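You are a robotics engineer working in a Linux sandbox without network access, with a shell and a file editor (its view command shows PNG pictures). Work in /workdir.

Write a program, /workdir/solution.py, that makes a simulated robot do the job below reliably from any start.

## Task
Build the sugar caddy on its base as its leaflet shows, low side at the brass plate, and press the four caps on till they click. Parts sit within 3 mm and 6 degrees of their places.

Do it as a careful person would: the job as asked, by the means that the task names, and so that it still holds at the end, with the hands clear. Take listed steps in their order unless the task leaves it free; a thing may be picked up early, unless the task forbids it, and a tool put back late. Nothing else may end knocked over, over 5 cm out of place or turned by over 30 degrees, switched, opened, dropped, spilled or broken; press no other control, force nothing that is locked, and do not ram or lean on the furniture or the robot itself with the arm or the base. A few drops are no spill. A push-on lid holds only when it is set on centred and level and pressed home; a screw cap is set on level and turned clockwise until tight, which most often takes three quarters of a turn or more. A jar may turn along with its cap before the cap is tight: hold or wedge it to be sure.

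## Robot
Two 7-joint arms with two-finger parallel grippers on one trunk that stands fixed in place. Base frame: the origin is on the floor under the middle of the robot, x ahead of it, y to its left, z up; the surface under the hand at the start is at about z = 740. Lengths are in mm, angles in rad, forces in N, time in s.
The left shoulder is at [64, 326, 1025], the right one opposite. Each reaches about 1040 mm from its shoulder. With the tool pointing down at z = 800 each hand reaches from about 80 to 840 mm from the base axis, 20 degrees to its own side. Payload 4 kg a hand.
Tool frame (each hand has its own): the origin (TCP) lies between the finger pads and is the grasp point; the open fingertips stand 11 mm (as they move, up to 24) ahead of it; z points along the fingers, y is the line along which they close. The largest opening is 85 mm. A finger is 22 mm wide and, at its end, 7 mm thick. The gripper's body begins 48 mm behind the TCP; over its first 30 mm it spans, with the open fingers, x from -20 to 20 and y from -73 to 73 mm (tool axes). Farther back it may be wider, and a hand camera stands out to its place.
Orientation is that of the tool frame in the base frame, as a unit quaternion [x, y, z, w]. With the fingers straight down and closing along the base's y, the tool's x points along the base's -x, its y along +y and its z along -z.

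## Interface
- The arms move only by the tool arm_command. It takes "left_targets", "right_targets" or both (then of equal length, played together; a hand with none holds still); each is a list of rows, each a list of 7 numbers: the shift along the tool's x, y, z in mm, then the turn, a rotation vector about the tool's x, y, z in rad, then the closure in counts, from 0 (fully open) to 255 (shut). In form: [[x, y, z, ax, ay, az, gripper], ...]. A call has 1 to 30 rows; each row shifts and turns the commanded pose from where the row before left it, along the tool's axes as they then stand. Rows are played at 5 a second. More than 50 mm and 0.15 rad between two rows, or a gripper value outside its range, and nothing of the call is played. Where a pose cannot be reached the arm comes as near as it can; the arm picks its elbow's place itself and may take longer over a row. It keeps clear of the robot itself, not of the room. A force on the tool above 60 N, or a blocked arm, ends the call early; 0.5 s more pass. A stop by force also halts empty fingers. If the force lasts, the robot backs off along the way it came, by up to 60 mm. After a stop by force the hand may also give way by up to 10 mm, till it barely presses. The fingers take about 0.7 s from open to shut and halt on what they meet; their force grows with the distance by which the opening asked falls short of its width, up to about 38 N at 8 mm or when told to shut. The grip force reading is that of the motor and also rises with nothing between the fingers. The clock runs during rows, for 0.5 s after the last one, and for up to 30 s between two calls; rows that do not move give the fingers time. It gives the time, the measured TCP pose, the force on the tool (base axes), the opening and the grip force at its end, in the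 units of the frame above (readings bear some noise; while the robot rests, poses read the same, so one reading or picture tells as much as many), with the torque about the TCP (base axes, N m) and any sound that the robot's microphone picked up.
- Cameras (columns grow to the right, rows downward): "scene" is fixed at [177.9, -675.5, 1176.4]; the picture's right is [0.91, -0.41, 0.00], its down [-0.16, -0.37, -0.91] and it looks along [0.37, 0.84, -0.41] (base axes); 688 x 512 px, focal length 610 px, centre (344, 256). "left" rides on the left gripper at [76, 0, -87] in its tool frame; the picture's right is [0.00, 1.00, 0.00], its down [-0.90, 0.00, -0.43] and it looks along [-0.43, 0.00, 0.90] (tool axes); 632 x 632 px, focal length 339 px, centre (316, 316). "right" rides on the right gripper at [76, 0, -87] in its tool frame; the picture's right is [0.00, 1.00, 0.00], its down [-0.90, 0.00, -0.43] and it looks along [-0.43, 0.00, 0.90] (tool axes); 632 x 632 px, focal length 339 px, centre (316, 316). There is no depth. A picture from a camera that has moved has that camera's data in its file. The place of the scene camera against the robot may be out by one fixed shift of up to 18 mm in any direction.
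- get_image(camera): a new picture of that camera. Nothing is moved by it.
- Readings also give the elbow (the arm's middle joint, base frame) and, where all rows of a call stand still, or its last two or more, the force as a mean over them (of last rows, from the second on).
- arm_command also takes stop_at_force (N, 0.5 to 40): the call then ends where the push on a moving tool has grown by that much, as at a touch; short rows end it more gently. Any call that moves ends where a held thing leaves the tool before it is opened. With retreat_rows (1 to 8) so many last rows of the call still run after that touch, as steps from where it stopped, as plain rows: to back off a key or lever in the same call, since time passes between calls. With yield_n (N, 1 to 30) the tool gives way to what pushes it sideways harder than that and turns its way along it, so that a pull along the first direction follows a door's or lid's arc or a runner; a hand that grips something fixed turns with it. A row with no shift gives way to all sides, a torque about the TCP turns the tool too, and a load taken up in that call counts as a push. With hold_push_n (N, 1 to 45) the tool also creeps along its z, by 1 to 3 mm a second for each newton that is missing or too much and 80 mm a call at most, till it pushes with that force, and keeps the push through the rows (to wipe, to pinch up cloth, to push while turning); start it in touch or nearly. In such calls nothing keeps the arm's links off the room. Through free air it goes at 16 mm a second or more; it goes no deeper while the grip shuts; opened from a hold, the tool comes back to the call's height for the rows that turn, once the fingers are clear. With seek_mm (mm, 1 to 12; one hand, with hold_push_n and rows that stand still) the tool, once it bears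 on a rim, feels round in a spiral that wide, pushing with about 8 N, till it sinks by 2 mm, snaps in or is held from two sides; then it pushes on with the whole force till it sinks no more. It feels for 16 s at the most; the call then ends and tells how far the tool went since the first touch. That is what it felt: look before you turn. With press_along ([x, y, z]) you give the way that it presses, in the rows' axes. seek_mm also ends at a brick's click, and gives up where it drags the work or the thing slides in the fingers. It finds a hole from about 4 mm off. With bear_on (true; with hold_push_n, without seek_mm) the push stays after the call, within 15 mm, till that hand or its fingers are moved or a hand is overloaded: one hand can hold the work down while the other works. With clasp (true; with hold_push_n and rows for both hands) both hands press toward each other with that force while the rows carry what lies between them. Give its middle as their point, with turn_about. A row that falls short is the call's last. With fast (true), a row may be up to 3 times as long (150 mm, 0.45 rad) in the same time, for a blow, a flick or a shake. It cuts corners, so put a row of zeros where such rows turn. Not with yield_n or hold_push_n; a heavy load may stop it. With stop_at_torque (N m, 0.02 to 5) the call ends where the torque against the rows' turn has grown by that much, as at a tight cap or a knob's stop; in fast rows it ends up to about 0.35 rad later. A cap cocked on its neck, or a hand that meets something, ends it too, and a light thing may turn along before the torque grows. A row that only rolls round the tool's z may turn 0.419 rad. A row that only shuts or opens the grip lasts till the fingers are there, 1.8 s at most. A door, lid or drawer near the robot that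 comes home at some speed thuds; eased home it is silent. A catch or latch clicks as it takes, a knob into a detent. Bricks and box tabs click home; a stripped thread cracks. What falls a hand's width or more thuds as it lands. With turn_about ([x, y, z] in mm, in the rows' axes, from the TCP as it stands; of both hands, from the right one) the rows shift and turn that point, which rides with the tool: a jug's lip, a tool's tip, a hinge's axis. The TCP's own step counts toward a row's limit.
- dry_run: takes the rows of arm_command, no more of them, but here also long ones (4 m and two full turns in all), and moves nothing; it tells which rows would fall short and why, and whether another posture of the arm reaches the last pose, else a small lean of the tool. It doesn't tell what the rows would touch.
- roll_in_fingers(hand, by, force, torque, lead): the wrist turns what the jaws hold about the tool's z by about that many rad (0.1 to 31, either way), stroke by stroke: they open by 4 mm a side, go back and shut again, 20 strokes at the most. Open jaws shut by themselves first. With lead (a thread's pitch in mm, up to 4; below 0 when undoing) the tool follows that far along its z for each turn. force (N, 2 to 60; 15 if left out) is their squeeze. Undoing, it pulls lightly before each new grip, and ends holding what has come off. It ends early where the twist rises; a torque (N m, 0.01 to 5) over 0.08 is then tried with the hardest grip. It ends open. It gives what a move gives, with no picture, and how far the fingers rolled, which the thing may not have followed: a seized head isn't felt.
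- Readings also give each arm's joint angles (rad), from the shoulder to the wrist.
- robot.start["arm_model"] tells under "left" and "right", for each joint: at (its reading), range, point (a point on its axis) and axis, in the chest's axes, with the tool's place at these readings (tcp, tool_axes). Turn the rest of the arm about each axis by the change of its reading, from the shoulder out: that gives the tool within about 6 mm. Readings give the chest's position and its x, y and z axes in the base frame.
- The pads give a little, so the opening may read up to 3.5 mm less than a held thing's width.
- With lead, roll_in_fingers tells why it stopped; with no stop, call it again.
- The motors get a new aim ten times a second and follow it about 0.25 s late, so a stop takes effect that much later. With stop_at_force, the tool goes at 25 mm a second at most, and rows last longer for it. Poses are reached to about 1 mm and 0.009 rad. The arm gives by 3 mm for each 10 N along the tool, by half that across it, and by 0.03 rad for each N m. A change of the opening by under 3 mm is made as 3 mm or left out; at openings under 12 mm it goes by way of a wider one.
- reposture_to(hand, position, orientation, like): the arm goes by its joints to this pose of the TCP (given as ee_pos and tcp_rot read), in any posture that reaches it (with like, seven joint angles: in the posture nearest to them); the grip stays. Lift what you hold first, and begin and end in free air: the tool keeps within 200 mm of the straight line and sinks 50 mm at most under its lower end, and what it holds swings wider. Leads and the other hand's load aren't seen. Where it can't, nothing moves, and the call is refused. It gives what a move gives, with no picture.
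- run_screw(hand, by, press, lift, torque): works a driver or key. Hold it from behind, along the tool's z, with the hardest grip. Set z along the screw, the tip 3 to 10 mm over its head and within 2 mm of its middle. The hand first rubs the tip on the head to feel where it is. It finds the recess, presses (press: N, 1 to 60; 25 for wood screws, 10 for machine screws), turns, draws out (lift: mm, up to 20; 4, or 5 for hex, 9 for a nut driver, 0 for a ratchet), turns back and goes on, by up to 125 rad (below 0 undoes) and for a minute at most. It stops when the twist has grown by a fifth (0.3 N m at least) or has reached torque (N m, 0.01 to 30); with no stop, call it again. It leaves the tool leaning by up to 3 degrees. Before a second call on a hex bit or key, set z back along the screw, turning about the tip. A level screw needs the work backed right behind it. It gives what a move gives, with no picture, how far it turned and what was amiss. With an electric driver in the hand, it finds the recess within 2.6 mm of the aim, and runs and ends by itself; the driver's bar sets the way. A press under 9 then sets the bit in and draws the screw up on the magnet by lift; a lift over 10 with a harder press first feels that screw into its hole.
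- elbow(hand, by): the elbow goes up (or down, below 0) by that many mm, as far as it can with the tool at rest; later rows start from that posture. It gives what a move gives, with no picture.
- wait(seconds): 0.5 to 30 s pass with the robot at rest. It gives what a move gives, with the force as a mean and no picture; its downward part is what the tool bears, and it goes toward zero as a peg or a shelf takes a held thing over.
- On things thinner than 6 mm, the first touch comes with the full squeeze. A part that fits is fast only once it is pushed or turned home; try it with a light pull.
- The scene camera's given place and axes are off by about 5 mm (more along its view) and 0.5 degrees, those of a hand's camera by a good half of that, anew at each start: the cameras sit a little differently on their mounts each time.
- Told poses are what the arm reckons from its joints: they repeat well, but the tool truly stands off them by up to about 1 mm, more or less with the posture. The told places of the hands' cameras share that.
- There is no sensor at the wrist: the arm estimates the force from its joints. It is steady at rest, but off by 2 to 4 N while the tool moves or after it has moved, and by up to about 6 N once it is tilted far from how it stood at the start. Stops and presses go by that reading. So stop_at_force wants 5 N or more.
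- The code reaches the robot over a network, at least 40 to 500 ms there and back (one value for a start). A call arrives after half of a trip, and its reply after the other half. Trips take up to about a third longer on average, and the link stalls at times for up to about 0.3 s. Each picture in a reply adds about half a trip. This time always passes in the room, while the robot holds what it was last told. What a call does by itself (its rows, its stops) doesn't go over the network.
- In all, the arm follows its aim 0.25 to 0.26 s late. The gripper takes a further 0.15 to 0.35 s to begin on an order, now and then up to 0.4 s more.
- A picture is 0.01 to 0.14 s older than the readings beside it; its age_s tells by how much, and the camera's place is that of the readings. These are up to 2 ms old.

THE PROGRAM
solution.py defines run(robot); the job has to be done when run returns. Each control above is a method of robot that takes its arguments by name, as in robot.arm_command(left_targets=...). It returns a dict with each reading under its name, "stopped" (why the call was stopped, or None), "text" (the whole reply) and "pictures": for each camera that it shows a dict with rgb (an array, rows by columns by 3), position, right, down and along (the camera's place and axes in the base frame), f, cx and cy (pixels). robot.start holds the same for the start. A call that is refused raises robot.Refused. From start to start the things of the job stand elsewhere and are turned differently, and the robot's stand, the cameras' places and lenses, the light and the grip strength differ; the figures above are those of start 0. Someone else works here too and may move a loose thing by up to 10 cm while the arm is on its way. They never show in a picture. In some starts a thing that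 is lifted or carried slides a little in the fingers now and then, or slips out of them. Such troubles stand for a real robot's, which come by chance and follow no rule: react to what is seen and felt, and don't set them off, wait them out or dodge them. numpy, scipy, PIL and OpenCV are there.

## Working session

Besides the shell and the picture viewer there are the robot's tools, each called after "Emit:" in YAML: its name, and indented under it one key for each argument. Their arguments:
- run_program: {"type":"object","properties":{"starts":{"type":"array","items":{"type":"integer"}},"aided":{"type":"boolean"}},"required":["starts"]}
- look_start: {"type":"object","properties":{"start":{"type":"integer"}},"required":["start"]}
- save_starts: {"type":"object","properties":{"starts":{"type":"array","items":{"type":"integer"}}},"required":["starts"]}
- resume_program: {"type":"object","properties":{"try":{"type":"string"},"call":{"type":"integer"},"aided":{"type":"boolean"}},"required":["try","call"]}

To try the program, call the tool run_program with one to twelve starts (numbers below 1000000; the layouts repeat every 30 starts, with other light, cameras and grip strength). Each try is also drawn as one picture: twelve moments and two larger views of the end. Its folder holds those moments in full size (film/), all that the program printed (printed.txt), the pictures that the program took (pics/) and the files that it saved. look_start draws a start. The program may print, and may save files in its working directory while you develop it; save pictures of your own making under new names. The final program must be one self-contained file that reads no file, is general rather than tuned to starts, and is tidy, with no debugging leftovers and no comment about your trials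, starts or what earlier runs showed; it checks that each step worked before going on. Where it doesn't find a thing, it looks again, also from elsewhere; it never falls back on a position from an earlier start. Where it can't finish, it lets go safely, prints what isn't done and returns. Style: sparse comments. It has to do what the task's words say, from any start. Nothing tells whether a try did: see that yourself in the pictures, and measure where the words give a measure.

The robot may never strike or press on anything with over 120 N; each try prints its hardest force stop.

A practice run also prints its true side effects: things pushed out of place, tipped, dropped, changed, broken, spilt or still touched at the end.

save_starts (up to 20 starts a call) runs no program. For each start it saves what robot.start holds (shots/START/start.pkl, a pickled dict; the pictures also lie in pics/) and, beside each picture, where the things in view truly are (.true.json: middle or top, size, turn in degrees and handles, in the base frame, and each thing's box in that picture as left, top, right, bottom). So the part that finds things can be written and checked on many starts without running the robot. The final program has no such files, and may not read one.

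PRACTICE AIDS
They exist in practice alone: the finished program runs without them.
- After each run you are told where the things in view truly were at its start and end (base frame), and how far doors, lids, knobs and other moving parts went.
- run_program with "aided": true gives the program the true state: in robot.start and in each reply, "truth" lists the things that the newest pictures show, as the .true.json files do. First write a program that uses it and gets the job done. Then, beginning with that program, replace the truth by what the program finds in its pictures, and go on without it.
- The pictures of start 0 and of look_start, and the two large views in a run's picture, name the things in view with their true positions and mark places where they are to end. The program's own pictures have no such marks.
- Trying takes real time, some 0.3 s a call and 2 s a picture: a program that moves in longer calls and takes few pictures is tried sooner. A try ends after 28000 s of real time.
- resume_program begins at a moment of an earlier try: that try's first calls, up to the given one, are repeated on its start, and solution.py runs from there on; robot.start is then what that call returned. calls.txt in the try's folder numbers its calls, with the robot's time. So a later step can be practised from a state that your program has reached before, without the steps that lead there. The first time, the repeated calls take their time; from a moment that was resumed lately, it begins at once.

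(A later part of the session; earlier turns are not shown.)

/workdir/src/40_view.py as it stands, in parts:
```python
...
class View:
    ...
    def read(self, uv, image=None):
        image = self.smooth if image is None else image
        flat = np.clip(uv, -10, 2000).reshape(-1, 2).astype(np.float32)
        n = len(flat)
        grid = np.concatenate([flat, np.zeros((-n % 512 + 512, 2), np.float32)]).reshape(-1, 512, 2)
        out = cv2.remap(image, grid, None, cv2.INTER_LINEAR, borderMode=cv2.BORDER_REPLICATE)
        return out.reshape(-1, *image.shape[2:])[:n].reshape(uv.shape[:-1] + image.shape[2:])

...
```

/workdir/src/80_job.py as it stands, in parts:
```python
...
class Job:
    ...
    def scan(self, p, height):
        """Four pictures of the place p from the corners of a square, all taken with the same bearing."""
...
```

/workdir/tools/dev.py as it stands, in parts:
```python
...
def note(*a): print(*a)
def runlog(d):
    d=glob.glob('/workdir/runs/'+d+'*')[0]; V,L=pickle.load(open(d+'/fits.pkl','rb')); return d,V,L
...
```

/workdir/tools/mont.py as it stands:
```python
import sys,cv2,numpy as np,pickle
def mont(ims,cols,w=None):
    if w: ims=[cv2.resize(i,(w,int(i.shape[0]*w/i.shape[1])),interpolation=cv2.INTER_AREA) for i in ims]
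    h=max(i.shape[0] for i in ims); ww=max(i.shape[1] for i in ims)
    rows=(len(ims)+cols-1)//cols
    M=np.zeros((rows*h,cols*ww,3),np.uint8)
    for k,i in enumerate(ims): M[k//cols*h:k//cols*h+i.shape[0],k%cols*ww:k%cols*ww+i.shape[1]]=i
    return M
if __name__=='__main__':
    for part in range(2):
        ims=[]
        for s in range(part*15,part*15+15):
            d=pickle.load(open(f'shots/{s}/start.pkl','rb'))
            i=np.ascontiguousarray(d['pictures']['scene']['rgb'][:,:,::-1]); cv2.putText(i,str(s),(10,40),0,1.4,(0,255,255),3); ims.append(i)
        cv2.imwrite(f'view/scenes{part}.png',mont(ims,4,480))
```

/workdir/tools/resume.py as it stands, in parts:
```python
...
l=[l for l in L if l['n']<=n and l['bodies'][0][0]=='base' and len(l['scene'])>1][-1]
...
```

```bash
cd /workdir; sed -n 1,330p src/80_job.py
```

```text
# ---------------------------------------------------------------- the job

SURVEY = ((420, 480), (480, 240), (400, 0))
ROUGH = (3.5, 3.5, 1.2, 0.002, 0.002, 0.012)
CLOSE = (0.8, 0.8, 0.6, 0.001, 0.001, 0.002)


def levelled(T, z):
    return shift(T[0, 3], T[1, 3], z, yaw_of(T))


class Job:
    def __init__(self, robot):
        self.robot = robot
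        self.hands = [Hand(robot, "left"), Hand(robot, "right")]
        self.base = Body("base", SHAPES["base"], np.eye(4))
        self.built, self.loose, self.racks, self.parked = [], [], [], []
        self.rack_x = 400.0
        self.plan, self.failed, self.setbacks = None, [], 0
        self.worker = self.hands[0]
        self.found = self.looked_over = False

    @property
    def caddy(self):
        return [self.base] + self.built

    @property
    def scene(self):
        return self.caddy + self.racks + self.loose + [hand.load for hand in self.hands if hand.load]

    @property
    def posts(self):
        return [body for body in self.built if "post" in body.name]

    @property
    def nearest_hands(self):
        return sorted(self.hands, key=lambda hand: hand in self.parked)

    # ------------------------------------------------------------ moving

    def routes(self, hand, T):
        """Ways to T that go up, across over everything on the table, and down."""
        X = hand_points(hand.opening)[::4]
        if hand.load:
            X = np.vstack([X, apply(hand.hold, hand.load.shape.corners)])
        z = CLEAR_Z - min((X @ P[2, :3]).min() for P in (hand.T, T))
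        A, B = at_height(hand.T, max(z, hand.T[2, 3])), at_height(T, max(z, T[2, 3]))
        least = min(0, *(room_behind(apply(P, X), self.rack_x) for P in (hand.T, A, B, T))) - 3
        for turn in hand.turns(T):
            for x in (None, 420, 350):
                across = between(A, B, turn)
                if x:
                    C, D = (shift(x=min(0, x - P[0, 3])) @ P for P in (A, B))
                    across = between(A, C) + between(C, D, turn) + between(D, B)
                if all(room_behind(apply(P, X), self.rack_x) > least for P in across):
                    yield between(hand.T, A) + across + between(B, T)

    def travel(self, hand, T):
        """Takes the hand to T, with the other one out of the way; False if it cannot get there."""
        for other in self.hands:
            if other is not hand:
                self.park(other)
        return self.drive(hand, T)

    def drive(self, hand, T):
        for path in self.routes(hand, T):
            if hand.reaches(path):
                self.parked = [other for other in self.parked if other is not hand]
                self.check(hand, hand.play(path))
                return norm(hand.T[:3, 3] - T[:3, 3]) < 8
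        return False

    def check(self, hand, reply):
        if hand.load and not hand.feels(hand.load.name):
            raise Setback(f"the {hand.load.name} slipped out of the fingers")
        if reply["stopped"]:
            raise Setback(f"the {hand.side} hand was {reply['stopped']}")

    def park(self, hand):
        T = tool_pose((330, 540 * hand.sign, 1060), PI + 0.6 * hand.sign)
        if hand not in self.parked:
            if hand.joints[1] < -0.3 or not self.drive(hand, T):
                hand.line(at_height(hand.T, max(hand.T[2, 3], 1060)))
                hand.read(self.robot.reposture_to(
                    hand=hand.side, position=T[:3, 3].tolist(), like=[-0.6 * hand.sign, 0.2, 0, 1.6, 0, 1.3, 0],
                    orientation=Rotation.from_matrix(T[:3, :3]).as_quat().tolist()))
            self.parked.append(hand)

    def look_from(self, hand, poses):
        """A picture from the first of the poses that the hand can reach, or None."""
        for T in poses:
            if room_behind(apply(T, hand_points(hand.opening)), self.rack_x) > -10 and self.travel(hand, T):
                return hand.look()
        return None

    # ------------------------------------------------------------ finding the kit

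    def survey(self, attempt):
        """Pictures of the whole table; later attempts take them from other places."""
        views = []
        for hand in self.nearest_hands:
            if not hand.load:
                hand.grip(85)
            for x, y in SURVEY:
                p = (x + 50 * np.sin(2.1 * attempt), (y + 60 * np.sin(4.4 * attempt)) * hand.sign, 1150)
                views.append(self.look_from(hand, [camera_over(p, -hand.sign * PI / 2, t) for t in (0, 0.2)]))
        return [view for view in views if view]

    def scan(self, p, height):
        """Four pictures of the place p from the corners of a square, all taken with the same bearing."""
        for hand in sorted(self.hands, key=lambda hand: (bool(hand.load), -hand.sign * (p[1] - self.base.T[1, 3]))):
            hand.grip(0 if hand.load else 85)
            for heading, tilt in itertools.product((-hand.sign * PI / 2, PI, 0), (0, 0.25)):
                frame = shift(p[0], p[1], TABLE + height, heading)
                poses = [camera_over(apply(frame, (x - (0.12 - tilt) * height, y, 0)), heading, tilt)
                         for x, y in box(-28, 28, -28, 28)]
                if max(map(hand.strain, poses)) < 1.5 and (first := self.look_from(hand, poses[:1])):
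                    views = [first]
                    for T in poses[1:]:
                        self.check(hand, hand.line(T, step=30))
                        views.append(hand.look())
                    return views
        return []

    def calibrate(self, hand, views):
        """Works out how the hand's camera sits on its mount, from pictures of the base taken all round."""
        x, y = self.base.T[:2, 3]
        views = [view for view in views if view.hand is hand]
        for heading, z in ((-hand.sign * PI / 2, 1010), (PI, 1060), (hand.sign * PI / 2, 1030)):
            p = np.array([x - 50 * np.cos(heading), y - 50 * np.sin(heading), z])
            views.append(self.look_from(hand, [camera_over(p - (back, 0, 0), heading, 0.15) for back in (0, 60, 120)]))
        sightings = []
        for view in filter(None, views):
            base = Body("base", SHAPES["base"], self.base.T)
            fit_edges([view], [base], [], base.T, (5, 5, 4, 0.008, 0.008, 0.015))
            fit = fit_edges([view], [base], [], base.T, (5, 5, 5, 0.02, 0.02, 0.02), search=False)
            note("sight", fit.count, fit.support)  # DEV
            if fit.count > 200 and fit.support > 0.6:
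                spread = np.linalg.inv(fit.info / 2 + 1e-4 * np.eye(6)) + np.diag([0.4] * 3 + [0.001] * 3) ** 2
                sightings.append((view.told, inv(view.T) @ base.T, np.linalg.inv(np.linalg.cholesky(spread))))

        def misfit(v):
            T = levelled(self.base.T, TABLE + BASE_THICK) @ shift(*v[6:])
            return np.concatenate([W @ untwist(inv(T) @ told @ twist(v[:6]) @ seen) for told, seen, W in sightings]
                                  + [v / (3, 3, 3, 0.006, 0.006, 0.006, 50, 50, 0.5, 1)])

        best = least_squares(misfit, np.zeros(10), loss="soft_l1", x_scale=[1, 1, 1] + [0.003] * 3 + [1, 1, 1, 0.003])
        note("lens", hand.side, len(sightings), best.x, best.cost)  # DEV
        if len(sightings) < 4 or best.cost > 6 * len(sightings):
            raise Setback(f"the {hand.side} camera's pictures of the base do not agree")
        hand.lens = twist(best.x[:6])
        self.base.T = levelled(self.base.T, TABLE + BASE_THICK) @ shift(*best.x[6:8], 0, best.x[9])

    def find_kit(self, attempt):
        views = self.survey(attempt)
        self.loose, self.racks = [], []
        if find_base(views, self.caddy, [], np.radians(np.arange(-180, 0, 3))) < 0.4:
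            raise Setback("the base was not found")
        self.rack_x = max(self.rack_x, self.base.T[0, 3] - 20)
        for hand in self.nearest_hands:
            self.calibrate(hand, views)
        for view in views:
            view.T = view.told @ view.hand.lens
        for names in RACKS:
            bodies, support = find_rack(views, names, self.scene)
            note("rack", support, bodies[0].T[:3, 3])  # DEV
            if support < 0.55:
                raise Setback("a rack was not found")
            self.racks.append(bodies[0])
            self.loose += bodies[1:]
        self.rack_x = max(rack.T[0, 3] for rack in self.racks)
        missing = self.find_small_parts(views)
        if missing:
            raise Setback("not found: " + ", ".join(missing))
        self.find_plate()

    def find_again(self, attempt):
        """Looks for everything that is loose, after something has moved."""
        views = self.survey(attempt)
        returned = [body for body in self.loose if body.for_tall_post]
        self.loose = [body for body in self.loose if width_of(body.name) == THICK]
        before, others = self.base.T, self.racks + self.loose
        support = best_fit(nearest(views, before[:3, 3]), self.caddy, others, [before], ROUGH)
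        note("base again", support)  # DEV
        if support < 0.7:
            support = find_base(views, self.caddy, others, yaw_of(before) + np.radians(np.arange(-75, 76, 3)))
            note("base moved", support, untwist(inv(before) @ self.base.T))  # DEV
        if support < 0.55:
            move_bodies(self.caddy, before @ inv(self.base.T))
            raise Setback("the base was not found")
        missing = self.find_small_parts(views)
        for cap, old in itertools.product(self.loose, returned):
            cap.for_tall_post |= cap.name == "cap" and norm(cap.T[:3, 3] - old.T[:3, 3]) < 40
        if missing:
            raise Setback("not found: " + ", ".join(missing))

    def find_small_parts(self, views):
        """Finds the posts and caps that stand on the table; returns the names of those it misses."""
        missing = []
        for find, names in ((find_posts, ["short post", "tall post"] * 2), (find_caps, ["cap"] * 4)):
            for body in self.scene:
                if body.name in names:
                    names.remove(body.name)
            for support, body in find(views, self.scene, len(names)) if names else ():
                note("found", body.name, support, body.T[:3, 3], np.degrees(yaw_of(body.T)))  # DEV
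                if body.name in names and support > 0.6 and gaps(apply(body.T, [(0, 0, 10)]), self.scene, 10)[0] > 8:
                    names.remove(body.name)
                    body.T = levelled(body.T, TABLE)
                    self.loose.append(body)
            missing += names
        return missing

    def find_plate(self):
        """Looks at the long face nearer the robot, and turns the base's frame so that the plate is at its -y."""
        if self.base.T[0, 1] < 0:
            self.base.T = self.base.T @ shift(yaw=PI)
        for hand, along in itertools.product(self.nearest_hands, (0, 70, -70)):
            view = self.look_from(hand, [camera_over(apply(self.base.T, (along, -out, 265)), heading, 0.15)
                                         for out in (215, 185) for heading in (-hand.sign * PI / 2, hand.sign * PI / 2)])
            if view:
                self.see_caddy(view, ROUGH)
                contrast = plate_contrast(view, self.base.T, self.loose)
                note("plate", contrast)  # DEV
                if contrast is not None and not 0.03 < contrast < 0.08:
                    self.base.T = self.base.T @ shift(yaw=PI * (contrast < 0.05))
                    return
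        raise Setback("the brass plate was not seen")

    # ------------------------------------------------------------ close looks

    def see_caddy(self, view, sigma):
        if sigma is ROUGH:
            move_bodies(self.caddy, levelled(self.base.T, TABLE + BASE_THICK) @ inv(self.base.T))
        before = self.base.T
        fit = fit_edges([view], self.caddy, self.scene, before, sigma)
        note("caddy", fit.support, fit.count, fit.move)  # DEV
        if fit.support < 0.6:
            move_bodies(self.caddy, before @ inv(self.base.T))
            raise Setback("the base is not where it was")

    def overview(self, hand):
        """Locates the caddy, and each post in its socket, from above."""
        heading, tilt, (x, y) = heading_of(hand.T), tilt_of(hand.T), self.base.T[:2, 3]
        lead = 40 - 230 * np.tan(0.44 - tilt) if tilt > 0.1 else -20
        T = camera_over((x + lead * np.cos(heading), y + lead * np.sin(heading), TABLE + 325), heading, tilt)
        view = self.look_from(hand, [shift(*(share * (hand.T - T)[:2, 3])) @ T for share in (0, 0.3, 0.6, 1)])
        if view is None:
            raise Setback("the caddy cannot be looked at")
        self.see_caddy(view, ROUGH)
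        for post in self.posts:
            before = post.T
            fit = fit_edges([view], [post], self.scene, before, (0.4, 0.4, 0.01, 1e-4, 1e-4, 0.01), search=False)
            if fit.count < 60 or fit.support < 0.55:
                post.T = before
        return view

    def see_load(self, hand, view, sideways, upward):
        """Measures how the part sits in the fingers, starting from where it sat when it was gripped."""
        hand.load.T = view.tool @ hand.first_hold
        pivot = shift(*view.tool[:3, 3], heading_of(view.tool))
        fit = fit_edges([view], [hand.load], self.scene, pivot, (sideways, 0.3, upward, 0.002, 0.004, 0.002))
        hand.hold = inv(view.tool) @ hand.load.T
        note("load", fit.support, fit.count, fit.move)  # DEV

    # ------------------------------------------------------------ handling

    def pick(self, plan):
        hand, part = plan.hand, plan.part
        hand.grip(open_width(part.name))
        depth = top_of(part.name) - apply(plan.grasp, (0, 0, 24))[2]
        if not self.travel(hand, shift(z=depth + 55) @ part.T @ plan.grasp):
            raise Setback(f"the {part.name} is out of reach")
        for rise in (depth + 20, depth + 12):
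            view, before = hand.look(), part.T
            turn = 0.001 if part.name == "cap" else 0.04 if "post" in part.name else 0.006
            loose = 5 if part.name == "cap" else 2
            fit = fit_edges([view], [part], self.scene, before, (loose, loose, 0.6, 0.002, 0.002, turn))
            note("see", fit.support, fit.count, fit.move)  # DEV
            if fit.support < 0.5:
                raise Setback(f"the {part.name} is not where it was")
            if "post" in part.name:
                fit_grooves([view], part, self.scene)
                if abs(wrap(yaw_of(part.T) - yaw_of(before))) > 0.5:
                    raise Setback(f"the {part.name} faces another way")
            part.T = levelled(part.T, before[2, 3])
            self.check(hand, hand.line(shift(z=rise) @ part.T @ plan.grasp, step=12 if rise > depth + 15 else 4))
        T = part.T @ plan.grasp
        self.check(hand, hand.line(T, step=5, stop_at_force=9))
        hand.grip(0)
        note("gripped", part.name, hand.opening, hand.force, untwist(inv(T) @ hand.T))  # DEV
        if not hand.feels(part.name):
            raise Setback(f"the {part.name} is not between the fingers")
        self.loose.remove(part)
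        plan.origin = part.T
        view = hand.look()
        hand.load, hand.first_hold = part, inv(plan.grasp) @ shift(z=T[2, 3] - hand.T[2, 3])
        self.see_load(hand, view, 1.0, 0.3)
        hand.first_hold = hand.hold
        self.check(hand, hand.line(shift(z=30) @ hand.T, step=8))

    def aim(self, plan):
        """The part's place on the base; boards and caps go where their posts really stand."""
        T = self.base.T @ plan.place
        if "board" in plan.part.name:
            grooves = np.vstack([apply(inv(T) @ post.T, [(11.5, 0, 60), (0, 11.5, 60)]) for post in self.posts])
            a, b = sorted(grooves[np.argsort(abs(grooves[:, 1]))[:2]], key=lambda p: p[0])
            return T @ shift(*(a + b)[:2] / 2, 0, np.arctan2(*(b - a)[1::-1]))
        if plan.part.name == "cap":
            post = min(self.posts, key=lambda body: norm(body.T[:2, 3] - T[:2, 3]))
            return shift(*(apply(post.T, (0, 0, top_of(post.name))) - T[:3, 3])) @ T
        return T

    def align(self, plan, height, sideways):
        """Brings the part straight above its place, as the hand's camera sees the two."""
        hand, part = plan.hand, plan.part
        self.check(hand, hand.line(shift(z=height) @ self.aim(plan) @ inv(hand.hold), step=6))
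        play = 0.5 if part.name == "cap" else 0.35 if "divider" in part.name else 0.25
        slack = np.array([play, play, 2.5, 0.007, 0.007, play / part.shape.high[0]])
        for turn in range(7):
            view = hand.look()
            self.see_caddy(view, CLOSE)
            self.see_load(hand, view, sideways, 4)
            goal = shift(z=height) @ self.aim(plan)
            move = np.r_[goal[:3, 3] - part.T[:3, 3], untwist(goal @ inv(part.T))[3:]]
            note("align", move)  # DEV
            move *= abs(move) > slack * (1 + 0.2 * turn)
            if not move.any():
                break
            hand.trim(part.T[:3, 3], move * (0.8, 0.8, 1, 1, 1, 0.9))
```

```bash
cd /workdir; sed -n 331,800p src/80_job.py; cat src/90_main.py src/dev_extra.py
```

```text
    def insert(self, plan, entry):
        hand, part = plan.hand, plan.part
        if not self.travel(hand, shift(z=entry + 25) @ self.aim(plan) @ inv(hand.hold)):
            raise Setback(f"the place of the {part.name} is out of reach")
        thin = width_of(part.name) == THICK
        for sideways in (0.15 if thin else 0.5, 1.0, 2.0):
            view = hand.look()
            self.see_caddy(view, ROUGH)
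            self.see_load(hand, view, sideways, 4)
            self.align(plan, entry + (8 if thin else 4), sideways)
            seat = self.aim(plan)[2, 3]
            reply = hand.line(shift(z=seat - 1.5 - part.T[2, 3]) @ hand.T, step=2.5, stop_at_force=7)
            left = part.T[2, 3] - seat
            note("down", left, hand.force, reply["stopped"])  # DEV
            self.check(hand, {"stopped": None})
            if left < min(entry / 2, 9):
                return
            hand.line(shift(z=entry + 15 - left) @ hand.T, step=4)
        raise Setback(f"the {part.name} does not go in")

    def release(self, hand):
        part, hand.load = hand.load, None
        hand.grip(open_width(part.name))
        hand.line(shift(z=45) @ hand.T, step=10)

    def set_down(self, hand, T):
        """Stands the held part on the table or in its rack."""
        part = hand.load
        goal = T @ inv(hand.hold)
        lowest = apply(goal, np.vstack(gripper_blocks(hand.opening)))[:, 2].min()
        goal = shift(z=max(-4, TABLE + 1.5 - lowest)) @ goal
        if not self.travel(hand, shift(z=30) @ goal):
            raise Setback(f"the {part.name} cannot be put down")
        hand.line(goal, step=2.5, stop_at_force=7)
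        if hand.T[2, 3] > goal[2, 3] + 12:
            raise Setback(f"the {part.name} cannot be put down")
        self.release(hand)
        part.T = T
        self.loose.append(part)

    def bear_on(self, hand, T, force):
        """Sets shut fingers down at T and presses harder and harder, up to the force or a click."""
        hand.line(shift(z=-4) @ T, step=2.5, stop_at_force=6)
        while not hand.hears("snap", "click") and hand.force[2] < force and abs(hand.T[2, 3] - T[2, 3]) < 8:
            if hand.line(shift(z=-3.5) @ hand.T)["stopped"]:
                break
        note("pressed", hand.heard, hand.force, hand.T[:3, 3] - T[:3, 3])  # DEV

    def press(self, hand, part, force):
        """Presses on top of a fitted part; returns how much too high the fingers found it."""
        top = apply(part.T, (0, 0, part.shape.high[2] if "post" in part.name else top_of(part.name)))
        T = min((tips_on(top, heading_of(hand.T), tilt) for tilt in (0, tilt_of(hand.T))),
                key=lambda T: max(hand.strain(T), 0.5))
        hand.grip(0)
        above = shift(z=12) @ T
        if norm((hand.T - T)[:2, 3]) > 30 and not self.travel(hand, shift(z=50) @ T):
            raise Setback(f"the top of the {part.name} is out of reach")
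        self.check(hand, hand.line(above, step=8))
        self.bear_on(hand, T, force)
        high = hand.T[2, 3] - T[2, 3]
        hand.line(shift(z=50 + 0.7 * hand.force[2]) @ hand.T, step=10)
        hand.grip(open_width("cap"))
        return high

    def pull_off(self, cap):
        """Takes a cap off its short post; the other hand keeps the post down by way of the front board."""
        others = [body for body in self.scene if body is not cap]
        for puller, A, holder, B in pulling_plans(self.hands, cap, self.base.T, others, self.rack_x)[:12]:
            back = shift(yaw=heading_of(B)) @ (-1, 0, 0, 0)
            near, far = (shift(*(back[:3] * out + (0, 0, up))) @ B for out, up in ((25, 25), (150, 120)))
            puller.grip(open_width("cap"))
            holder.grip(0)
            if self.travel(puller, shift(z=60) @ A) and self.drive(holder, far):
                break
        else:
            raise Setback("the cap cannot be pulled off")
        note("pull", puller.side, heading_of(A), heading_of(B), tilt_of(B), B[:3, 3])  # DEV
        before = cap.T
        fit = fit_edges([puller.look()], [cap], self.scene, before, (1.5, 1.5, 0.5, 0.001, 0.001, 0.001))
        note("see", fit.support, fit.count, fit.move)  # DEV
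        self.check(puller, puller.line(shift(*(cap.T - before)[:3, 3]) @ A, step=5, stop_at_force=9))
        self.check(holder, holder.line(near, step=25, stop_at_force=12))
        self.check(holder, holder.line(shift(z=8) @ B, step=6, stop_at_force=12))
        puller.heard = holder.heard = ""
        self.bear_on(holder, B, 42)
        puller.grip(0)
        puller.hold = puller.first_hold = inv(puller.T) @ cap.T
        for _ in range(12):
            reply = puller.line(shift(z=4) @ puller.T)
            note("pulling", puller.T[:3, 3], puller.force, puller.opening, reply[holder.side + "_force"])  # DEV
            if reply["stopped"] or puller.hears("pop") or puller.T[2, 3] > A[2, 3] + 14:
                break
        if puller.hears("pop"):
            self.built.remove(cap)
            puller.load, cap.clicked = cap, False
        else:
            puller.grip(open_width("cap"))
        holder.line(shift(z=0.7 * holder.force[2] + 5) @ holder.T, step=10)
        holder.play(between(holder.T, near, step=12) + between(near, far, step=25))
        self.check(puller, puller.line(shift(z=45) @ puller.T, step=10))
        if not puller.load:
            raise Setback("the cap did not come off")

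    # ------------------------------------------------------------ the steps

    def plans(self, parts, places, base):
        """The ways to bring a part to a place, with those that have failed before put last."""
        ways = plans(self.hands, parts, places, base, self.scene, self.rack_x)
        for plan, other in itertools.product(ways, self.failed):
            plan.cost += 4 * plan.resembles(other)
        return sorted(ways, key=lambda plan: plan.cost)

    def open_steps(self):
        """The leaflet's steps that still have free places."""
        taken = [(body.name, body.place[:3, 3]) for body in self.built]
        steps = [(name, [T for T in places if not any(name == kind and norm(T[:3, 3] - p) < 1 for kind, p in taken)],
                  entry) for name, places, entry in STEPS]
        return [step for step in steps if step[1]]

    def choose(self, name, places):
        """The easiest way to the hardest place, so that it gets the first choice of parts."""
        parts = [body for body in self.loose if body.name == name]
        if name == "cap":
            parts, places = caps_next(parts, places)
        if not parts:
            raise Setback(f"no {name} is at hand")
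        ways = self.plans(parts, places, self.base.T)
        return max((next(plan for plan in ways if norm(plan.place[:3, 3] - place[:3, 3]) < 1) for place in places),
                   key=lambda plan: plan.cost)

    def relay(self, plan):
        """Moves a post or cap to a free spot if it is easier to fit from there; tells whether it did."""
        part, others = plan.part, [body for body in self.scene if body is not plan.part]
        legs = []
        for spot in free_spots(others, self.rack_x):
            for T in (shift(*spot, TABLE, k * PI / 4) for k in range(1 if part.name == "cap" else 8)):
                onward = plans(self.hands, [Body(part.name, part.shape, T)], [plan.place], self.base.T, others,
                               self.rack_x)[0]
                first = self.plans([part], [T], np.eye(4))[0]
                legs.append((first.cost + onward.cost, first))
        cost, first = min(legs, key=lambda leg: leg[0], default=(np.inf, None))
        note("relay", plan.cost, cost)  # DEV
        if cost + 3 > plan.cost:
            return False
        self.plan = first
        self.pick(first)
        self.set_down(first.hand, first.place)
        return True

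    def build(self, name, places, entry):
        """Fits one part; returns the hand that did it."""
        if not any(hand.load for hand in self.hands):
            self.plan = self.choose(name, places)
            if self.plan.cost > 6 and width_of(name) > THICK and self.relay(self.plan):
                self.plan = self.choose(name, places)
            note("=====", name, self.plan.hand.side, self.plan.cost, self.plan.part.T[:3, 3], self.plan.place[:3, 3], tilt_of(self.plan.grasp))  # DEV
            self.pick(self.plan)
        plan, hand, part = self.plan, self.plan.hand, self.plan.part
        hand.heard = ""
        if not self.travel(hand, at_height(self.aim(plan), CLEAR_Z + 10) @ inv(hand.hold)):
            raise Setback(f"the place of the {name} is out of reach")
        self.see_load(hand, self.overview(hand), 0.3, 4)
        self.insert(plan, entry)
        part.T, part.place, part.checked = self.aim(plan), plan.place, False
        self.built.append(part)
        self.plan, self.worker = None, hand
        self.release(hand)

    def misfit(self, view, part, rise=0.0):
        """How the part, raised by so much, agrees with the picture."""
        probe = Body(part.name, part.shape, shift(z=rise) @ part.T)
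        fit = fit_edges([view], [probe], [body for body in self.scene if body is not part], probe.T,
                        (0.8, 0.8, 2, 0.01, 0.01, 0.01))
        note("placed", part.name, rise, fit.support, fit.count, fit.move)  # DEV
        return fit

    def finish_cap(self, hand, cap):
        """Clicks the cap home. One that will not stay down on a short post is taken off, for a tall post."""
        if not cap.clicked:
            high = self.press(hand, cap, 52)
            cap.clicked = hand.hears("snap", "click")
            if high < -6:
                self.built.remove(cap)
                raise Setback("a cap is missing from its post")
            view = hand.look()
        else:
            view = self.overview(hand)
        rise = top_of("tall post") - top_of("short post")
        if cap.place[1, 3] < 0 and self.misfit(view, cap, rise).support > max(0.6, self.misfit(view, cap).support):
            cap.clicked = cap.for_tall_post = True
            seat, cap.T = cap.T, shift(z=rise) @ cap.T
            try:
                self.pull_off(cap)
            finally:
                cap.T = seat
        elif cap.clicked or self.setbacks > 1:
            cap.checked = True
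        else:
            raise Setback("a cap did not click")

    def inspect(self, hand, parts):
        """Checks that the parts sit in their places, by eye and, in doubt, by pressing on them."""
        view = self.overview(hand)
        for part in parts:
            fit = self.misfit(view, part)
            if fit.count > 40 and (fit.support < 0.6 or fit.move[2] > 2):
                high = self.press(hand, part, 14)
                note("felt", high)  # DEV
                if abs(high) > 3.5:
                    self.built.remove(part)
                    raise Setback(f"the {part.name} does not sit in its place")
            part.checked = True

    def put_aside(self, hand):
        """Stands the held post or cap on a free spot of the table."""
        part = hand.load
        spots = [shift(*p, TABLE, k * PI / 4) for p in free_spots(self.caddy + self.racks + self.loose, self.rack_x)
                 for k in range(8)]
        points, others = hand_points(open_width(part.name)), self.caddy + self.racks + self.loose
        T = min(spots, key=lambda T: hand.strain(T @ inv(hand.hold)) + pose_cost(T @ inv(hand.hold), points, others, self.rack_x))
        self.set_down(hand, T)

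    def advance(self):
        """Does the next thing that is to be done; False if there is none."""
        unchecked = [part for part in self.built if not part.checked]
        caps = [part for part in unchecked if part.name == "cap"]
        holding = [hand for hand in self.hands if hand.load]
        if holding and not self.plan:
            self.put_aside(holding[0])
        elif caps:
            self.finish_cap(self.worker, caps[0])
        elif unchecked:
            self.inspect(self.worker, unchecked)
        elif self.open_steps():
            self.build(*self.open_steps()[0])
        elif not self.looked_over:
            self.inspect(self.worker, [part for part in self.built if part.name != "cap"])
            self.looked_over = True
        else:
            return False
        return True

    def back_off(self):
        """After a setback: lifts the hands clear, and puts back a part whose plan has failed twice."""
        plan = self.plan
        for hand in self.hands:
            if hand.load and not hand.feels(hand.load.name):
                part, hand.load = hand.load, None
                if plan:
                    part.T = plan.origin
                    self.loose.append(part)
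            if not hand.load and hand not in self.parked:
                hand.grip(open_width(plan.part.name) if plan else hand.opening + 3)
            if hand.T[2, 3] < CLEAR_Z + 100:
                hand.line(at_height(hand.T, CLEAR_Z + 100), step=10)
        if plan:
            self.failed.append(plan)
            if plan.hand.load and self.failed.count(plan) > 1:
                self.set_down(plan.hand, plan.origin)
            if not plan.hand.load:
                self.plan = None

    def work(self):
        """Goes on till all is done, with a fresh look at the table after each setback."""
        shaken, best = False, -1
        while self.setbacks < 6:
            try:
                if shaken:
                    self.back_off()
                if not self.found:
                    self.find_kit(self.setbacks)
                elif shaken:
                    self.find_again(self.setbacks)
                shaken, self.found = False, True
                if not self.advance():
                    return True
                done = sum(part.checked for part in self.built)
                if done > best:
                    self.setbacks, best = 0, done
            except (Setback, self.robot.Refused) as setback:
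                print("Setback:", setback)
                note("SETBACK", setback)  # DEV
                shaken, self.setbacks = True, self.setbacks + 1
        return False


def run(robot):
    job = Job(robot)
    if not job.work():
        print("Not done:", ", ".join(f"{len(places)} x {name}" for name, places, _ in job.open_steps()))
    for hand in job.hands:
        job.park(hand)


# ---- dev hooks
import pickle, traceback, time
_LOG, _V, _TRUTH = [], [], [None]
_NAMES = {'caddy base': 'base', 'low front board': 'front board', 'tall back board': 'back board', 'sloped end board': 'end board', 'brass post cap': 'cap'}
def _fmt(a):
    if isinstance(a, (np.ndarray, list)) and len(a) and not isinstance(a[0], str):
        a = np.array(a, float)
        if len(a) >= 6: return "[" + " ".join("%.2f" % v for v in a[:3]) + " | " + " ".join("%.1f" % (1000 * v) for v in a[3:6]) + "".join(" %.2f" % v for v in a[6:]) + "]"
        return "[" + " ".join("%.2f" % v for v in a) + "]"
    return "%.2f" % a if isinstance(a, (float, np.floating)) else str(a)
_CALLS = [0]
def note(*a):
    with open("log.txt", "a") as f: f.write("p%d c%d " % (len(_V) - 1, _CALLS[0]) + " ".join(_fmt(v) for v in a) + "\n")
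_look, _fit, _run = Hand.look, fit_edges, run
def _look2(self):
    v = _look(self); v.n = len(_V); _V.append(dict(told=v.told, tool=v.tool, f=v.f, centre=v.centre, side=self.side, opening=self.opening, read=self.T.copy(), lens=self.lens.copy(), truth=_TRUTH[0], load=self.load and (self.load.name, self.load.T.copy())))
    cv2.imwrite("v%03d.png" % v.n, v.rgb[:, :, ::-1])
    if self.load and _TRUTH[0]:
        s = self.load.shape; c = apply(self.load.T, (s.low + s.high) / 2)
        ts = [t for t in _TRUTH[0] if _NAMES.get(t["name"], t["name"]) == self.load.name]
        if ts:
            t = min(ts, key=lambda t: norm(t["centre"] - c))
            if norm(t["centre"] - c) < 60: note("true-believed", (t["centre"] - c) @ v.tool[:3, :3], "tilt", t["tilt"], "believed %.1f" % np.degrees(np.arccos(min(1, self.load.T[2, 2]))))
    return v
Hand.look = _look2
def fit_edges(views, bodies, scene, pivot, sigma, search=True):
    before = [b.T.copy() for b in bodies]
    r = _fit(views, bodies, scene, pivot, sigma, search)
    if len(views) == 1:
        _LOG.append(dict(n=views[0].n, T=views[0].T.copy(), before=before, bodies=[(b.name, b.T.copy()) for b in bodies], scene=[(b.name, b.T.copy()) for b in scene if b not in bodies], pivot=pivot.copy(), sigma=sigma, search=search, support=r.support, count=r.count, move=r.move))
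    return r
class _Proxy:
    def __init__(self, robot): self._r, self.start, self.Refused = robot, robot.start, robot.Refused
    def __getattr__(self, name):
        def call(**k):
            _CALLS[0] += 1
            r = getattr(self._r, name)(**k)
            if name == "get_image": _TRUTH[0] = r.get("truth")
            if name == "dry_run" and "every row is in reach" not in r["text"]: note("dry", r["text"][:160].replace("\n", " "))
            if name != "dry_run" and (r.get("heard") or r.get("stopped")): note("EVENT", r.get("t"), r.get("heard"), str(r.get("stopped"))[:110], r.get("left_opening"), r.get("right_opening"), r.get("left_ee_pos"), r.get("right_ee_pos"))
            return r
        return call
def run(robot):
    t0 = time.process_time()
    try:
        _run(_Proxy(robot))
    except Exception:
        print(traceback.format_exc()[-900:])
    finally:
        note("cpu", time.process_time() - t0)
        pickle.dump((_V, _LOG), open("fits.pkl", "wb"))
```

```bash
cd /workdir; cat tools/resume.py tools/dev.py tools/build.sh; cat /tmp/t11.py; ls runs | tail -12; for s in 6 8 9; do grep -h -A3 "left the tool" runs/025_start$s/log.txt | cut -c1-260; done
```

```text
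# usage: resume.py RUN PICTURE [extra.py]: builds a solution.py that goes on from the state after that picture
import subprocess,base64,zlib
exec(open('/workdir/tools/dev.py').read())
d,V,L=runlog(sys.argv[1]); n=int(sys.argv[2]); st=int(d.split('start')[-1])
l=[l for l in L if l['n']<=n and l['bodies'][0][0]=='base' and len(l['scene'])>1][-1]
lens={s:[v['lens'] for v in V[:n+1] if v['side']==s][-1] for s in('left','right')}
r=FakeRobot(st).start
state=dict(caddy=[(a,T.tolist()) for a,T in l['bodies']],rest=[(a,T.tolist()) for a,T in l['scene']],lens={k:v.tolist() for k,v in lens.items()},
           arm_model={s:{'point':np.array(r['arm_model'][s]['point']).tolist()} for s in lens},chest=list(map(float,r['chest position'])))
subprocess.run(['/workdir/tools/build.sh'])
code='''
_STATE = %r
def _resumed(self, attempt):
    bodies = [Body(n, SHAPES[n], np.array(T)) for n, T in _STATE["caddy"]]
    self.base, self.built = bodies[0], bodies[1:]
    rest = [Body(n, SHAPES[n], np.array(T)) for n, T in _STATE["rest"]]
    self.racks = [b for b in rest if b.name == "rack"]; self.loose = [b for b in rest if b.name != "rack"]
    self.rack_x = max(r.T[0, 3] for r in self.racks)
    for h in self.hands:
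        h.lens = np.array(_STATE["lens"][h.side]); h.closure = int(np.clip(255 - 3 * h.opening, 0, 255))
    for b in self.built:
        ps = [s for s in STEPS if s[0] == b.name][0][1]
        b.place = min(ps, key=lambda p: norm((self.base.T @ p)[:3, 3] - b.T[:3, 3]))
        b.checked = b.clicked = True
    _hook(self)
def _hook(job): pass
Job.find_kit = _resumed
_init = Job.__init__
def _init2(self, robot):
    robot.start["arm_model"] = _STATE["arm_model"]; robot.start["chest position"] = _STATE["chest"]
    _init(self, robot)
Job.__init__ = _init2
_ALL = STEPS
''' % state
if len(sys.argv)>3: code+=open(sys.argv[3]).read()
open('/workdir/solution.py','a').write(code)
import glob,sys,pickle,json,time
sys.path.insert(0,'/workdir/tools')
from mont import mont
for _f in sorted(glob.glob('/workdir/src/[0-8]*.py')): exec(compile(open(_f).read(),_f,'exec'))
np.set_printoptions(precision=3,suppress=True,linewidth=170)
def cam_T(P):
    T=np.eye(4); T[:3,:3]=Rotation.from_matrix(np.array([P['right'],P['down'],P['along']]).T).as_matrix(); T[:3,3]=P['position']; return T
def tool_T(d,h):
    T=np.eye(4); T[:3,:3]=Rotation.from_quat(d[h+'_tcp_rot']).as_matrix(); T[:3,3]=d[h+'_ee_pos']; return T
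def load(f):
    P,d=pickle.load(open(f,'rb')); b=np.zeros((632,632),bool); b[365:]=True
    v=View(P,cam_T(P),b); v.d=d; return v
def draw(v,bodies,scene=(),sc=2,crop=None,gam=0.7,pad=25):
    im=cv2.resize(np.ascontiguousarray((255*(v.rgb[:,:,::-1]/255.)**gam).astype(np.uint8)),None,fx=sc,fy=sc,interpolation=cv2.INTER_CUBIC)
    X,uv,n=v.edges(bodies,scene)
    for p in (uv+0.5)*sc-0.5: cv2.circle(im,(int(round(p[0])),int(round(p[1]))),0 if sc<2.5 else 1,(0,255,0),-1)
    if crop is True and len(uv):
        a=np.maximum(uv.min(0)-pad,0)*sc; b=(uv.max(0)+pad)*sc; im=im[int(a[1]):int(b[1]),int(a[0]):int(b[0])]
    elif crop: im=im[int(crop[1]*sc):int(crop[3]*sc),int(crop[0]*sc):int(crop[2]*sc)]
    return np.ascontiguousarray(im)
def resid(v,bodies,scene=()):
    X,uv,n=v.edges(bodies,scene); slope,light=v.profiles(uv,n,3)
    a,b,c=slope[:,:-2],slope[:,1:-1],slope[:,2:]
    at=np.arange(-5,6)*.5+0.25*(c-a)/np.maximum(2*b-a-c,1e-6)
    w=edge_weight(b,light[:,1:-1])*((b>a)&(b>=c)); k=(w*b/(1+(at/2)**2)).argmax(1); i=np.arange(len(X))
    return X,uv,n,at[i,k],w[i,k]*uncrowded(uv,n)
class FakeRobot:
    class Refused(Exception): pass
    def __init__(s,n): s.start=pickle.load(open(f'/workdir/shots/{n%30}/start.pkl','rb'))
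def truth(n):
    T={}
    for c in ('scene','left','right'):
        for t in json.load(open(f'/workdir/shots/{n%30}/pics/000_{c}.true.json'))['things']: T[(t['name'],tuple(t['centre']))]=t
    return list(T.values())
NAMES={'caddy base':'base','low front board':'front board','tall back board':'back board','sloped end board':'end board','brass post cap':'cap'}
def true_bodies(n):
    out=[]
    for t in truth(n):
        k=NAMES.get(t['name'],t['name'])
        if k in SHAPES: out.append(Body(k,SHAPES[k],shift(*t['centre'][:2],t['foot_top_z'][k=='base'],np.radians(t['yaw']))))
    return out
def survey(run,n):
    r=FakeRobot(n); H={s:Hand(r,s) for s in('left','right')}; V=[]
    for tag,side,P,T,op in pickle.load(open(f'/workdir/runs/{run}_start{n}/survey.pkl','rb')):
        H[side].opening=op; v=H[side].view(P); v.tag,v.side,v.read_T=tag,side,T; V.append(v)
    return V
def note(*a): print(*a)
def runlog(d):
    d=glob.glob('/workdir/runs/'+d+'*')[0]; V,L=pickle.load(open(d+'/fits.pkl','rb')); return d,V,L
def runview(d,V,n,T=None):
    v=V[n]; h=Hand(FakeRobot(1),v['side']); h.opening=v['opening']
    P=dict(rgb=cv2.imread(d+'/v%03d.png'%n)[:,:,::-1].copy(),f=v['f'],cx=v['centre'][0]+.5,cy=v['centre'][1]+.5,position=v['told'][:3,3],right=v['told'][:3,0],down=v['told'][:3,1],along=v['told'][:3,2])
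    if T is not None: h.lens=inv(v['told'])@T
    return h.view(P)
def mk(l): return [Body(n,SHAPES[n],T.copy()) for n,T in l]
#!/bin/bash
cd /workdir
if [ "$1" = final ]; then cat src/[0-9]*.py | grep -v '# DEV$' > solution.py; else cat src/[0-9]*.py > solution.py; [ -f src/dev_extra.py ] && cat src/dev_extra.py >> solution.py; fi
python3 -m py_compile solution.py && wc -l solution.py
exec(open('tools/dev.py').read())
for n in range(30):
    r=FakeRobot(n); H=[Hand(r,s) for s in('left','right')]; B=true_bodies(n); base=[b for b in B if b.name=='base'][0]
    rx=max(b.T[0,3] for b in B if 'board' in b.name); out=[]; t0=time.time()
    for name,places,_ in STEPS:
        places=list(places); parts=[b for b in B if b.name==name]
        while parts and places:
            P=plans(H,parts,places,base.T,B,rx)
            hard=max(places,key=lambda q:min(p.cost for p in P if norm(p.place[:3,3]-q[:3,3])<1))
            p=[p for p in P if norm(p.place[:3,3]-hard[:3,3])<1][0]
            parts.remove(p.part); places=[q for q in places if q is not hard]; p.part.T=base.T@p.place
            tilt=np.arcsin((inv(shift(yaw=heading_of(p.grasp)))@p.grasp)[0,2])
            out.append('%s%s%+.0f:%.0f'%(name[0].upper()+name.split()[-1][0],p.hand.side[0],-tilt*10,p.cost) if p.cost>1.5 else p.hand.side[0])
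    print(n,base.T[:2,3],rx,' '.join(out),'%.0fs'%(time.time()-t0))
019_start5
020_start5
021_start5
022_start5
023_start5
024_start5
025_start11
025_start12
025_start2
025_start6
025_start8
025_start9
p48 c197 EVENT 261.60 thud stopped in row 9 (left hand): the held thing left the tool; the commanded pose is now the measured one 0.00 39.90 [533.60 10.40 986.60] [332.50 -541.10 1059.90]
p48 c197 SETBACK the tall post slipped out of the fingers
p54 c220 base again 0.86
p54 c220 found short post 0.47 [471.15 -152.89 739.86] -107.09
p16 c66 EVENT 99.80 thud stopped in row 5 (left hand): the held thing left the tool; the commanded pose is now the measured one 0.00 85.30 [424.30 143.60 954.10] [329.10 -539.30 1060.00]
p16 c66 SETBACK the short post slipped out of the fingers
p22 c90 base again 0.91
p22 c90 found short post 0.89 [275.66 140.60 739.88] 156.82
p41 c156 EVENT 232.70 thud stopped in row 29 (left hand): the held thing left the tool; the commanded pose is now the measured one 0.00 39.90 [486.80 140.50 986.00] [331.20 -539.50 1059.80]
p41 c156 SETBACK the tall post slipped out of the fingers
p47 c179 base again 0.91
p47 c179 found short post 0.33 [313.99 81.65 739.58] -127.93
```

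```bash
cd /workdir; cat > /tmp/h1.py <<'EOF'
_SCANS = []
def _dump(job, name, views, p):
    _SCANS.append(dict(name=name, views=[v.n for v in views], scene=[(b.name, b.T.copy()) for b in job.scene], p=p, rack_x=job.rack_x))
    pickle.dump(_SCANS, open("scans.pkl", "wb"))
def _hook(job):
    name, p = _CASE
    lost = [b for b in job.loose if b.name == name]
    lost = max(lost, key=lambda b: b.T[2, 3])
    note("lost", lost.T[:3, 3]); job.loose.remove(lost)
    job.parked = [job.hands[1]]
    for d, h in (((0, 0), 300), ((-40, 110), 300), ((30, -60), 340)):
        q = np.array(p[:2]) + d
        views = job.scan(q, h); note("scan", len(views)); _dump(job, name, views, q)
    raise SystemError("done")
EOF
mkcase(){ cp /tmp/h1.py /tmp/hh.py; echo "_CASE=$1" >> /tmp/hh.py; }
mkcase '("tall post",(476,-124))'; python3 tools/resume.py 025_start6 48 /tmp/hh.py; python3 - <<'EOF'
exec(open('/workdir/tools/dev.py').read())
for r,n in (('025_start6',48),('025_start8',16),('025_start9',41)):
    d,V,L=runlog(r); l=[l for l in L if l['n']<=n and l['bodies'][0][0]=='base' and len(l['scene'])>1][-1]
    print(r,l['n'],[b[0] for b in l['bodies']],[(a,T[:3,3].round()) for a,T in l['scene'] if 'post' in a]); print(V[n]['load'][0],V[n]['load'][1][:3,3])
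EOF
```

```text
1652 solution.py
025_start6 45 ['base', 'short post', 'short post', 'tall post'] [('tall post', array([ 419., -193.,  740.]))]Traceback (most recent call last):
  File "<stdin>", line 4, in <module>
TypeError: 'NoneType' object is not subscriptable
```

```bash
cd /workdir; python3 - <<'EOF'
exec(open('/workdir/tools/dev.py').read())
for r,n in (('025_start6',48),('025_start8',16),('025_start9',41)):
    d,V,L=runlog(r); l=[l for l in L if l['n']<=n and l['bodies'][0][0]=='base' and len(l['scene'])>1][-1]
    print(r,l['n'],[b[0] for b in l['bodies']],[(a,T[:3,3].round()) for a,T in l['scene'] if 'post' in a])
    l=[l for l in L if l['n']==n][-1]; print('   ',[(a,T[:3,3].round()) for a,T in l['bodies']], [a for a,T in l['scene']])
EOF
```

```text
025_start6 45 ['base', 'short post', 'short post', 'tall post'] [('tall post', array([ 419., -193.,  740.]))]
    [('tall post', array([ 419., -192.,  740.]))] ['base', 'short post', 'short post', 'tall post', 'rack', 'rack', 'long divider', 'back board', 'long divider', 'front board', 'sloped divider', 'end board', 'sloped divider', 'end board', 'cap', 'cap', 'cap', 'cap']
025_start8 16 ['base'] [('short post', array([276., 141., 740.])), ('tall post', array([286., 309., 740.])), ('tall post', array([336., -29., 740.])), ('short post', array([498.,  22., 915.]))]
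    [('short post', array([498.,  22., 915.]))] ['base', 'rack', 'rack', 'long divider', 'back board', 'long divider', 'front board', 'sloped divider', 'end board', 'sloped divider', 'end board', 'short post', 'tall post', 'tall post', 'cap', 'cap', 'cap', 'cap']
025_start9 38 ['base', 'short post', 'short post', 'tall post'] [('tall post', array([ 273., -109.,  740.]))]
    [('tall post', array([ 274., -108.,  739.]))] ['base', 'short post', 'short post', 'tall post', 'rack', 'rack', 'long divider', 'back board', 'long divider', 'front board', 'sloped divider', 'end board', 'sloped divider', 'end board', 'cap', 'cap', 'cap', 'cap']
```

```bash
cd /workdir; sed -i 's/name, p = _CASE/name, p, o = _CASE/; s/lost = max(lost, key=lambda b: b.T\[2, 3\])/lost = min(lost, key=lambda b: norm(b.T[:2, 3] - o))/' /tmp/h1.py
cat > tools/case.sh <<'EOF'
#!/bin/bash
# usage: case.sh RUN PICTURE HOOK CASE
cd /workdir; cp $3 /tmp/hh.py; echo "_CASE=$4" >> /tmp/hh.py; python3 tools/resume.py $1 $2 /tmp/hh.py
EOF
chmod +x tools/case.sh; tools/case.sh 025_start6 48 /tmp/h1.py '("tall post",(476,-124),(419,-193))'
```

```text
1652 solution.py
```

Emit:
resume_program:
  try: "025_start6"
  call: 197
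  aided: true

```text
start 6: the program ran to its end; ended at 287 s after 32 calls; force stops 0; side effects: none; picture: runs/026_start6/film.png
truly, at the start (base frame, mm): caddy base middle [505.0, -12.0, 750.0], turned -91.0 degrees; short post middle [497.0, -210.0, 776.0], turned 7.0 degrees; short post middle [288.0, 211.0, 776.0], turned -127.0 degrees; tall post middle [309.0, 74.0, 792.0], turned 157.0 degrees; tall post middle [418.0, -193.0, 792.0], turned 140.0 degrees; low front board middle [455.0, 312.0, 775.0], turned 0.0 degrees; tall back board middle [455.0, 216.0, 791.0], turned 0.0 degrees; long divider middle [455.0, 264.0, 777.0], turned 0.0 degrees; long divider middle [455.0, 168.0, 777.0], turned 0.0 degrees; sloped end board middle [510.0, -268.0, 790.0], turned 0.0 degrees; sloped end board middle [510.0, -364.0, 790.0], turned 0.0 degrees; sloped divider middle [510.0, -316.0, 791.0], turned 0.0 degrees; sloped divider middle [510.0, -412.0, 791.0], turned 0.0 degrees; brass post cap middle [291.0, -187.0, 747.0], turned -24.0 degrees; brass post cap middle [272.0, -253.0, 747.0], turned -153.0 degrees; brass post cap middle [364.0, -250.0, 747.0], turned -86.0 degrees
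truly, at the end (base frame, mm): caddy base middle [505.0, -12.0, 750.0], turned -91.0 degrees; short post middle [424.0, -128.0, 784.0], turned -1.0 degrees; short post middle [429.0, 107.0, 784.0], turned -92.0 degrees; tall post middle [580.0, -132.0, 800.0], turned 89.0 degrees; tall post middle [476.0, -124.0, 774.0], turned 166.0 degrees; low front board middle [455.0, 312.0, 775.0], turned 0.0 degrees; tall back board middle [455.0, 216.0, 791.0], turned 0.0 degrees; long divider middle [455.0, 264.0, 777.0], turned 0.0 degrees; long divider middle [455.0, 168.0, 777.0], turned 0.0 degrees; sloped end board middle [510.0, -268.0, 790.0], turned 0.0 degrees; sloped end board middle [510.0, -364.0, 790.0], turned 0.0 degrees; sloped divider middle [510.0, -316.0, 791.0], turned 0.0 degrees; sloped divider middle [510.0, -412.0, 791.0], turned 0.0 degrees; brass post cap middle [291.0, -187.0, 747.0], turned -24.0 degrees; brass post cap middle [272.0, -253.0, 747.0], turned -153.0 degrees; brass post cap middle [364.0, -250.0, 747.0], turned -86.0 degrees
Traceback (most recent call last):
  File "solution.py", line 1647, in run
    _run(_Proxy(robot))
    ~~~~^^^^^^^^^^^^^^^
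  File "solution.py", line 1596, in run
    if not job.work():
           ~~~~~~~~^^
  File "solution.py", line 1578, in work
    self.find_kit(self.setbacks)
    ~~~~~~~~~~~~~^^^^^^^^^^^^^^^
  File "solution.py", line 1667, in _resumed
    _hook(self)
    ~~~~~^^^^^^
  File "solution.py", line 1689, in _hook
    raise SystemError("done")
SystemError: done
```

```bash
cd /workdir; cat runs/026_start6/log.txt | cut -c1-200 | head; python3 - <<'EOF'
import cv2,numpy as np
ims=[cv2.imread('/workdir/runs/026_start6/v%03d.png'%i)[:430] for i in (0,2,4,9)]
cv2.imwrite('/workdir/view/a.png',np.vstack([np.hstack(ims[:2]),np.hstack(ims[2:])]))
EOF
tools/case.sh 025_start8 16 /tmp/h1.py '("short post",(379,24),(498,22))'
```

```text
p-1 c0 lost [418.78 -192.96 740.00]
p3 c12 scan 4
p7 c22 scan 4
p11 c32 scan 4
p11 c32 cpu 0.55
1652 solution.py
```

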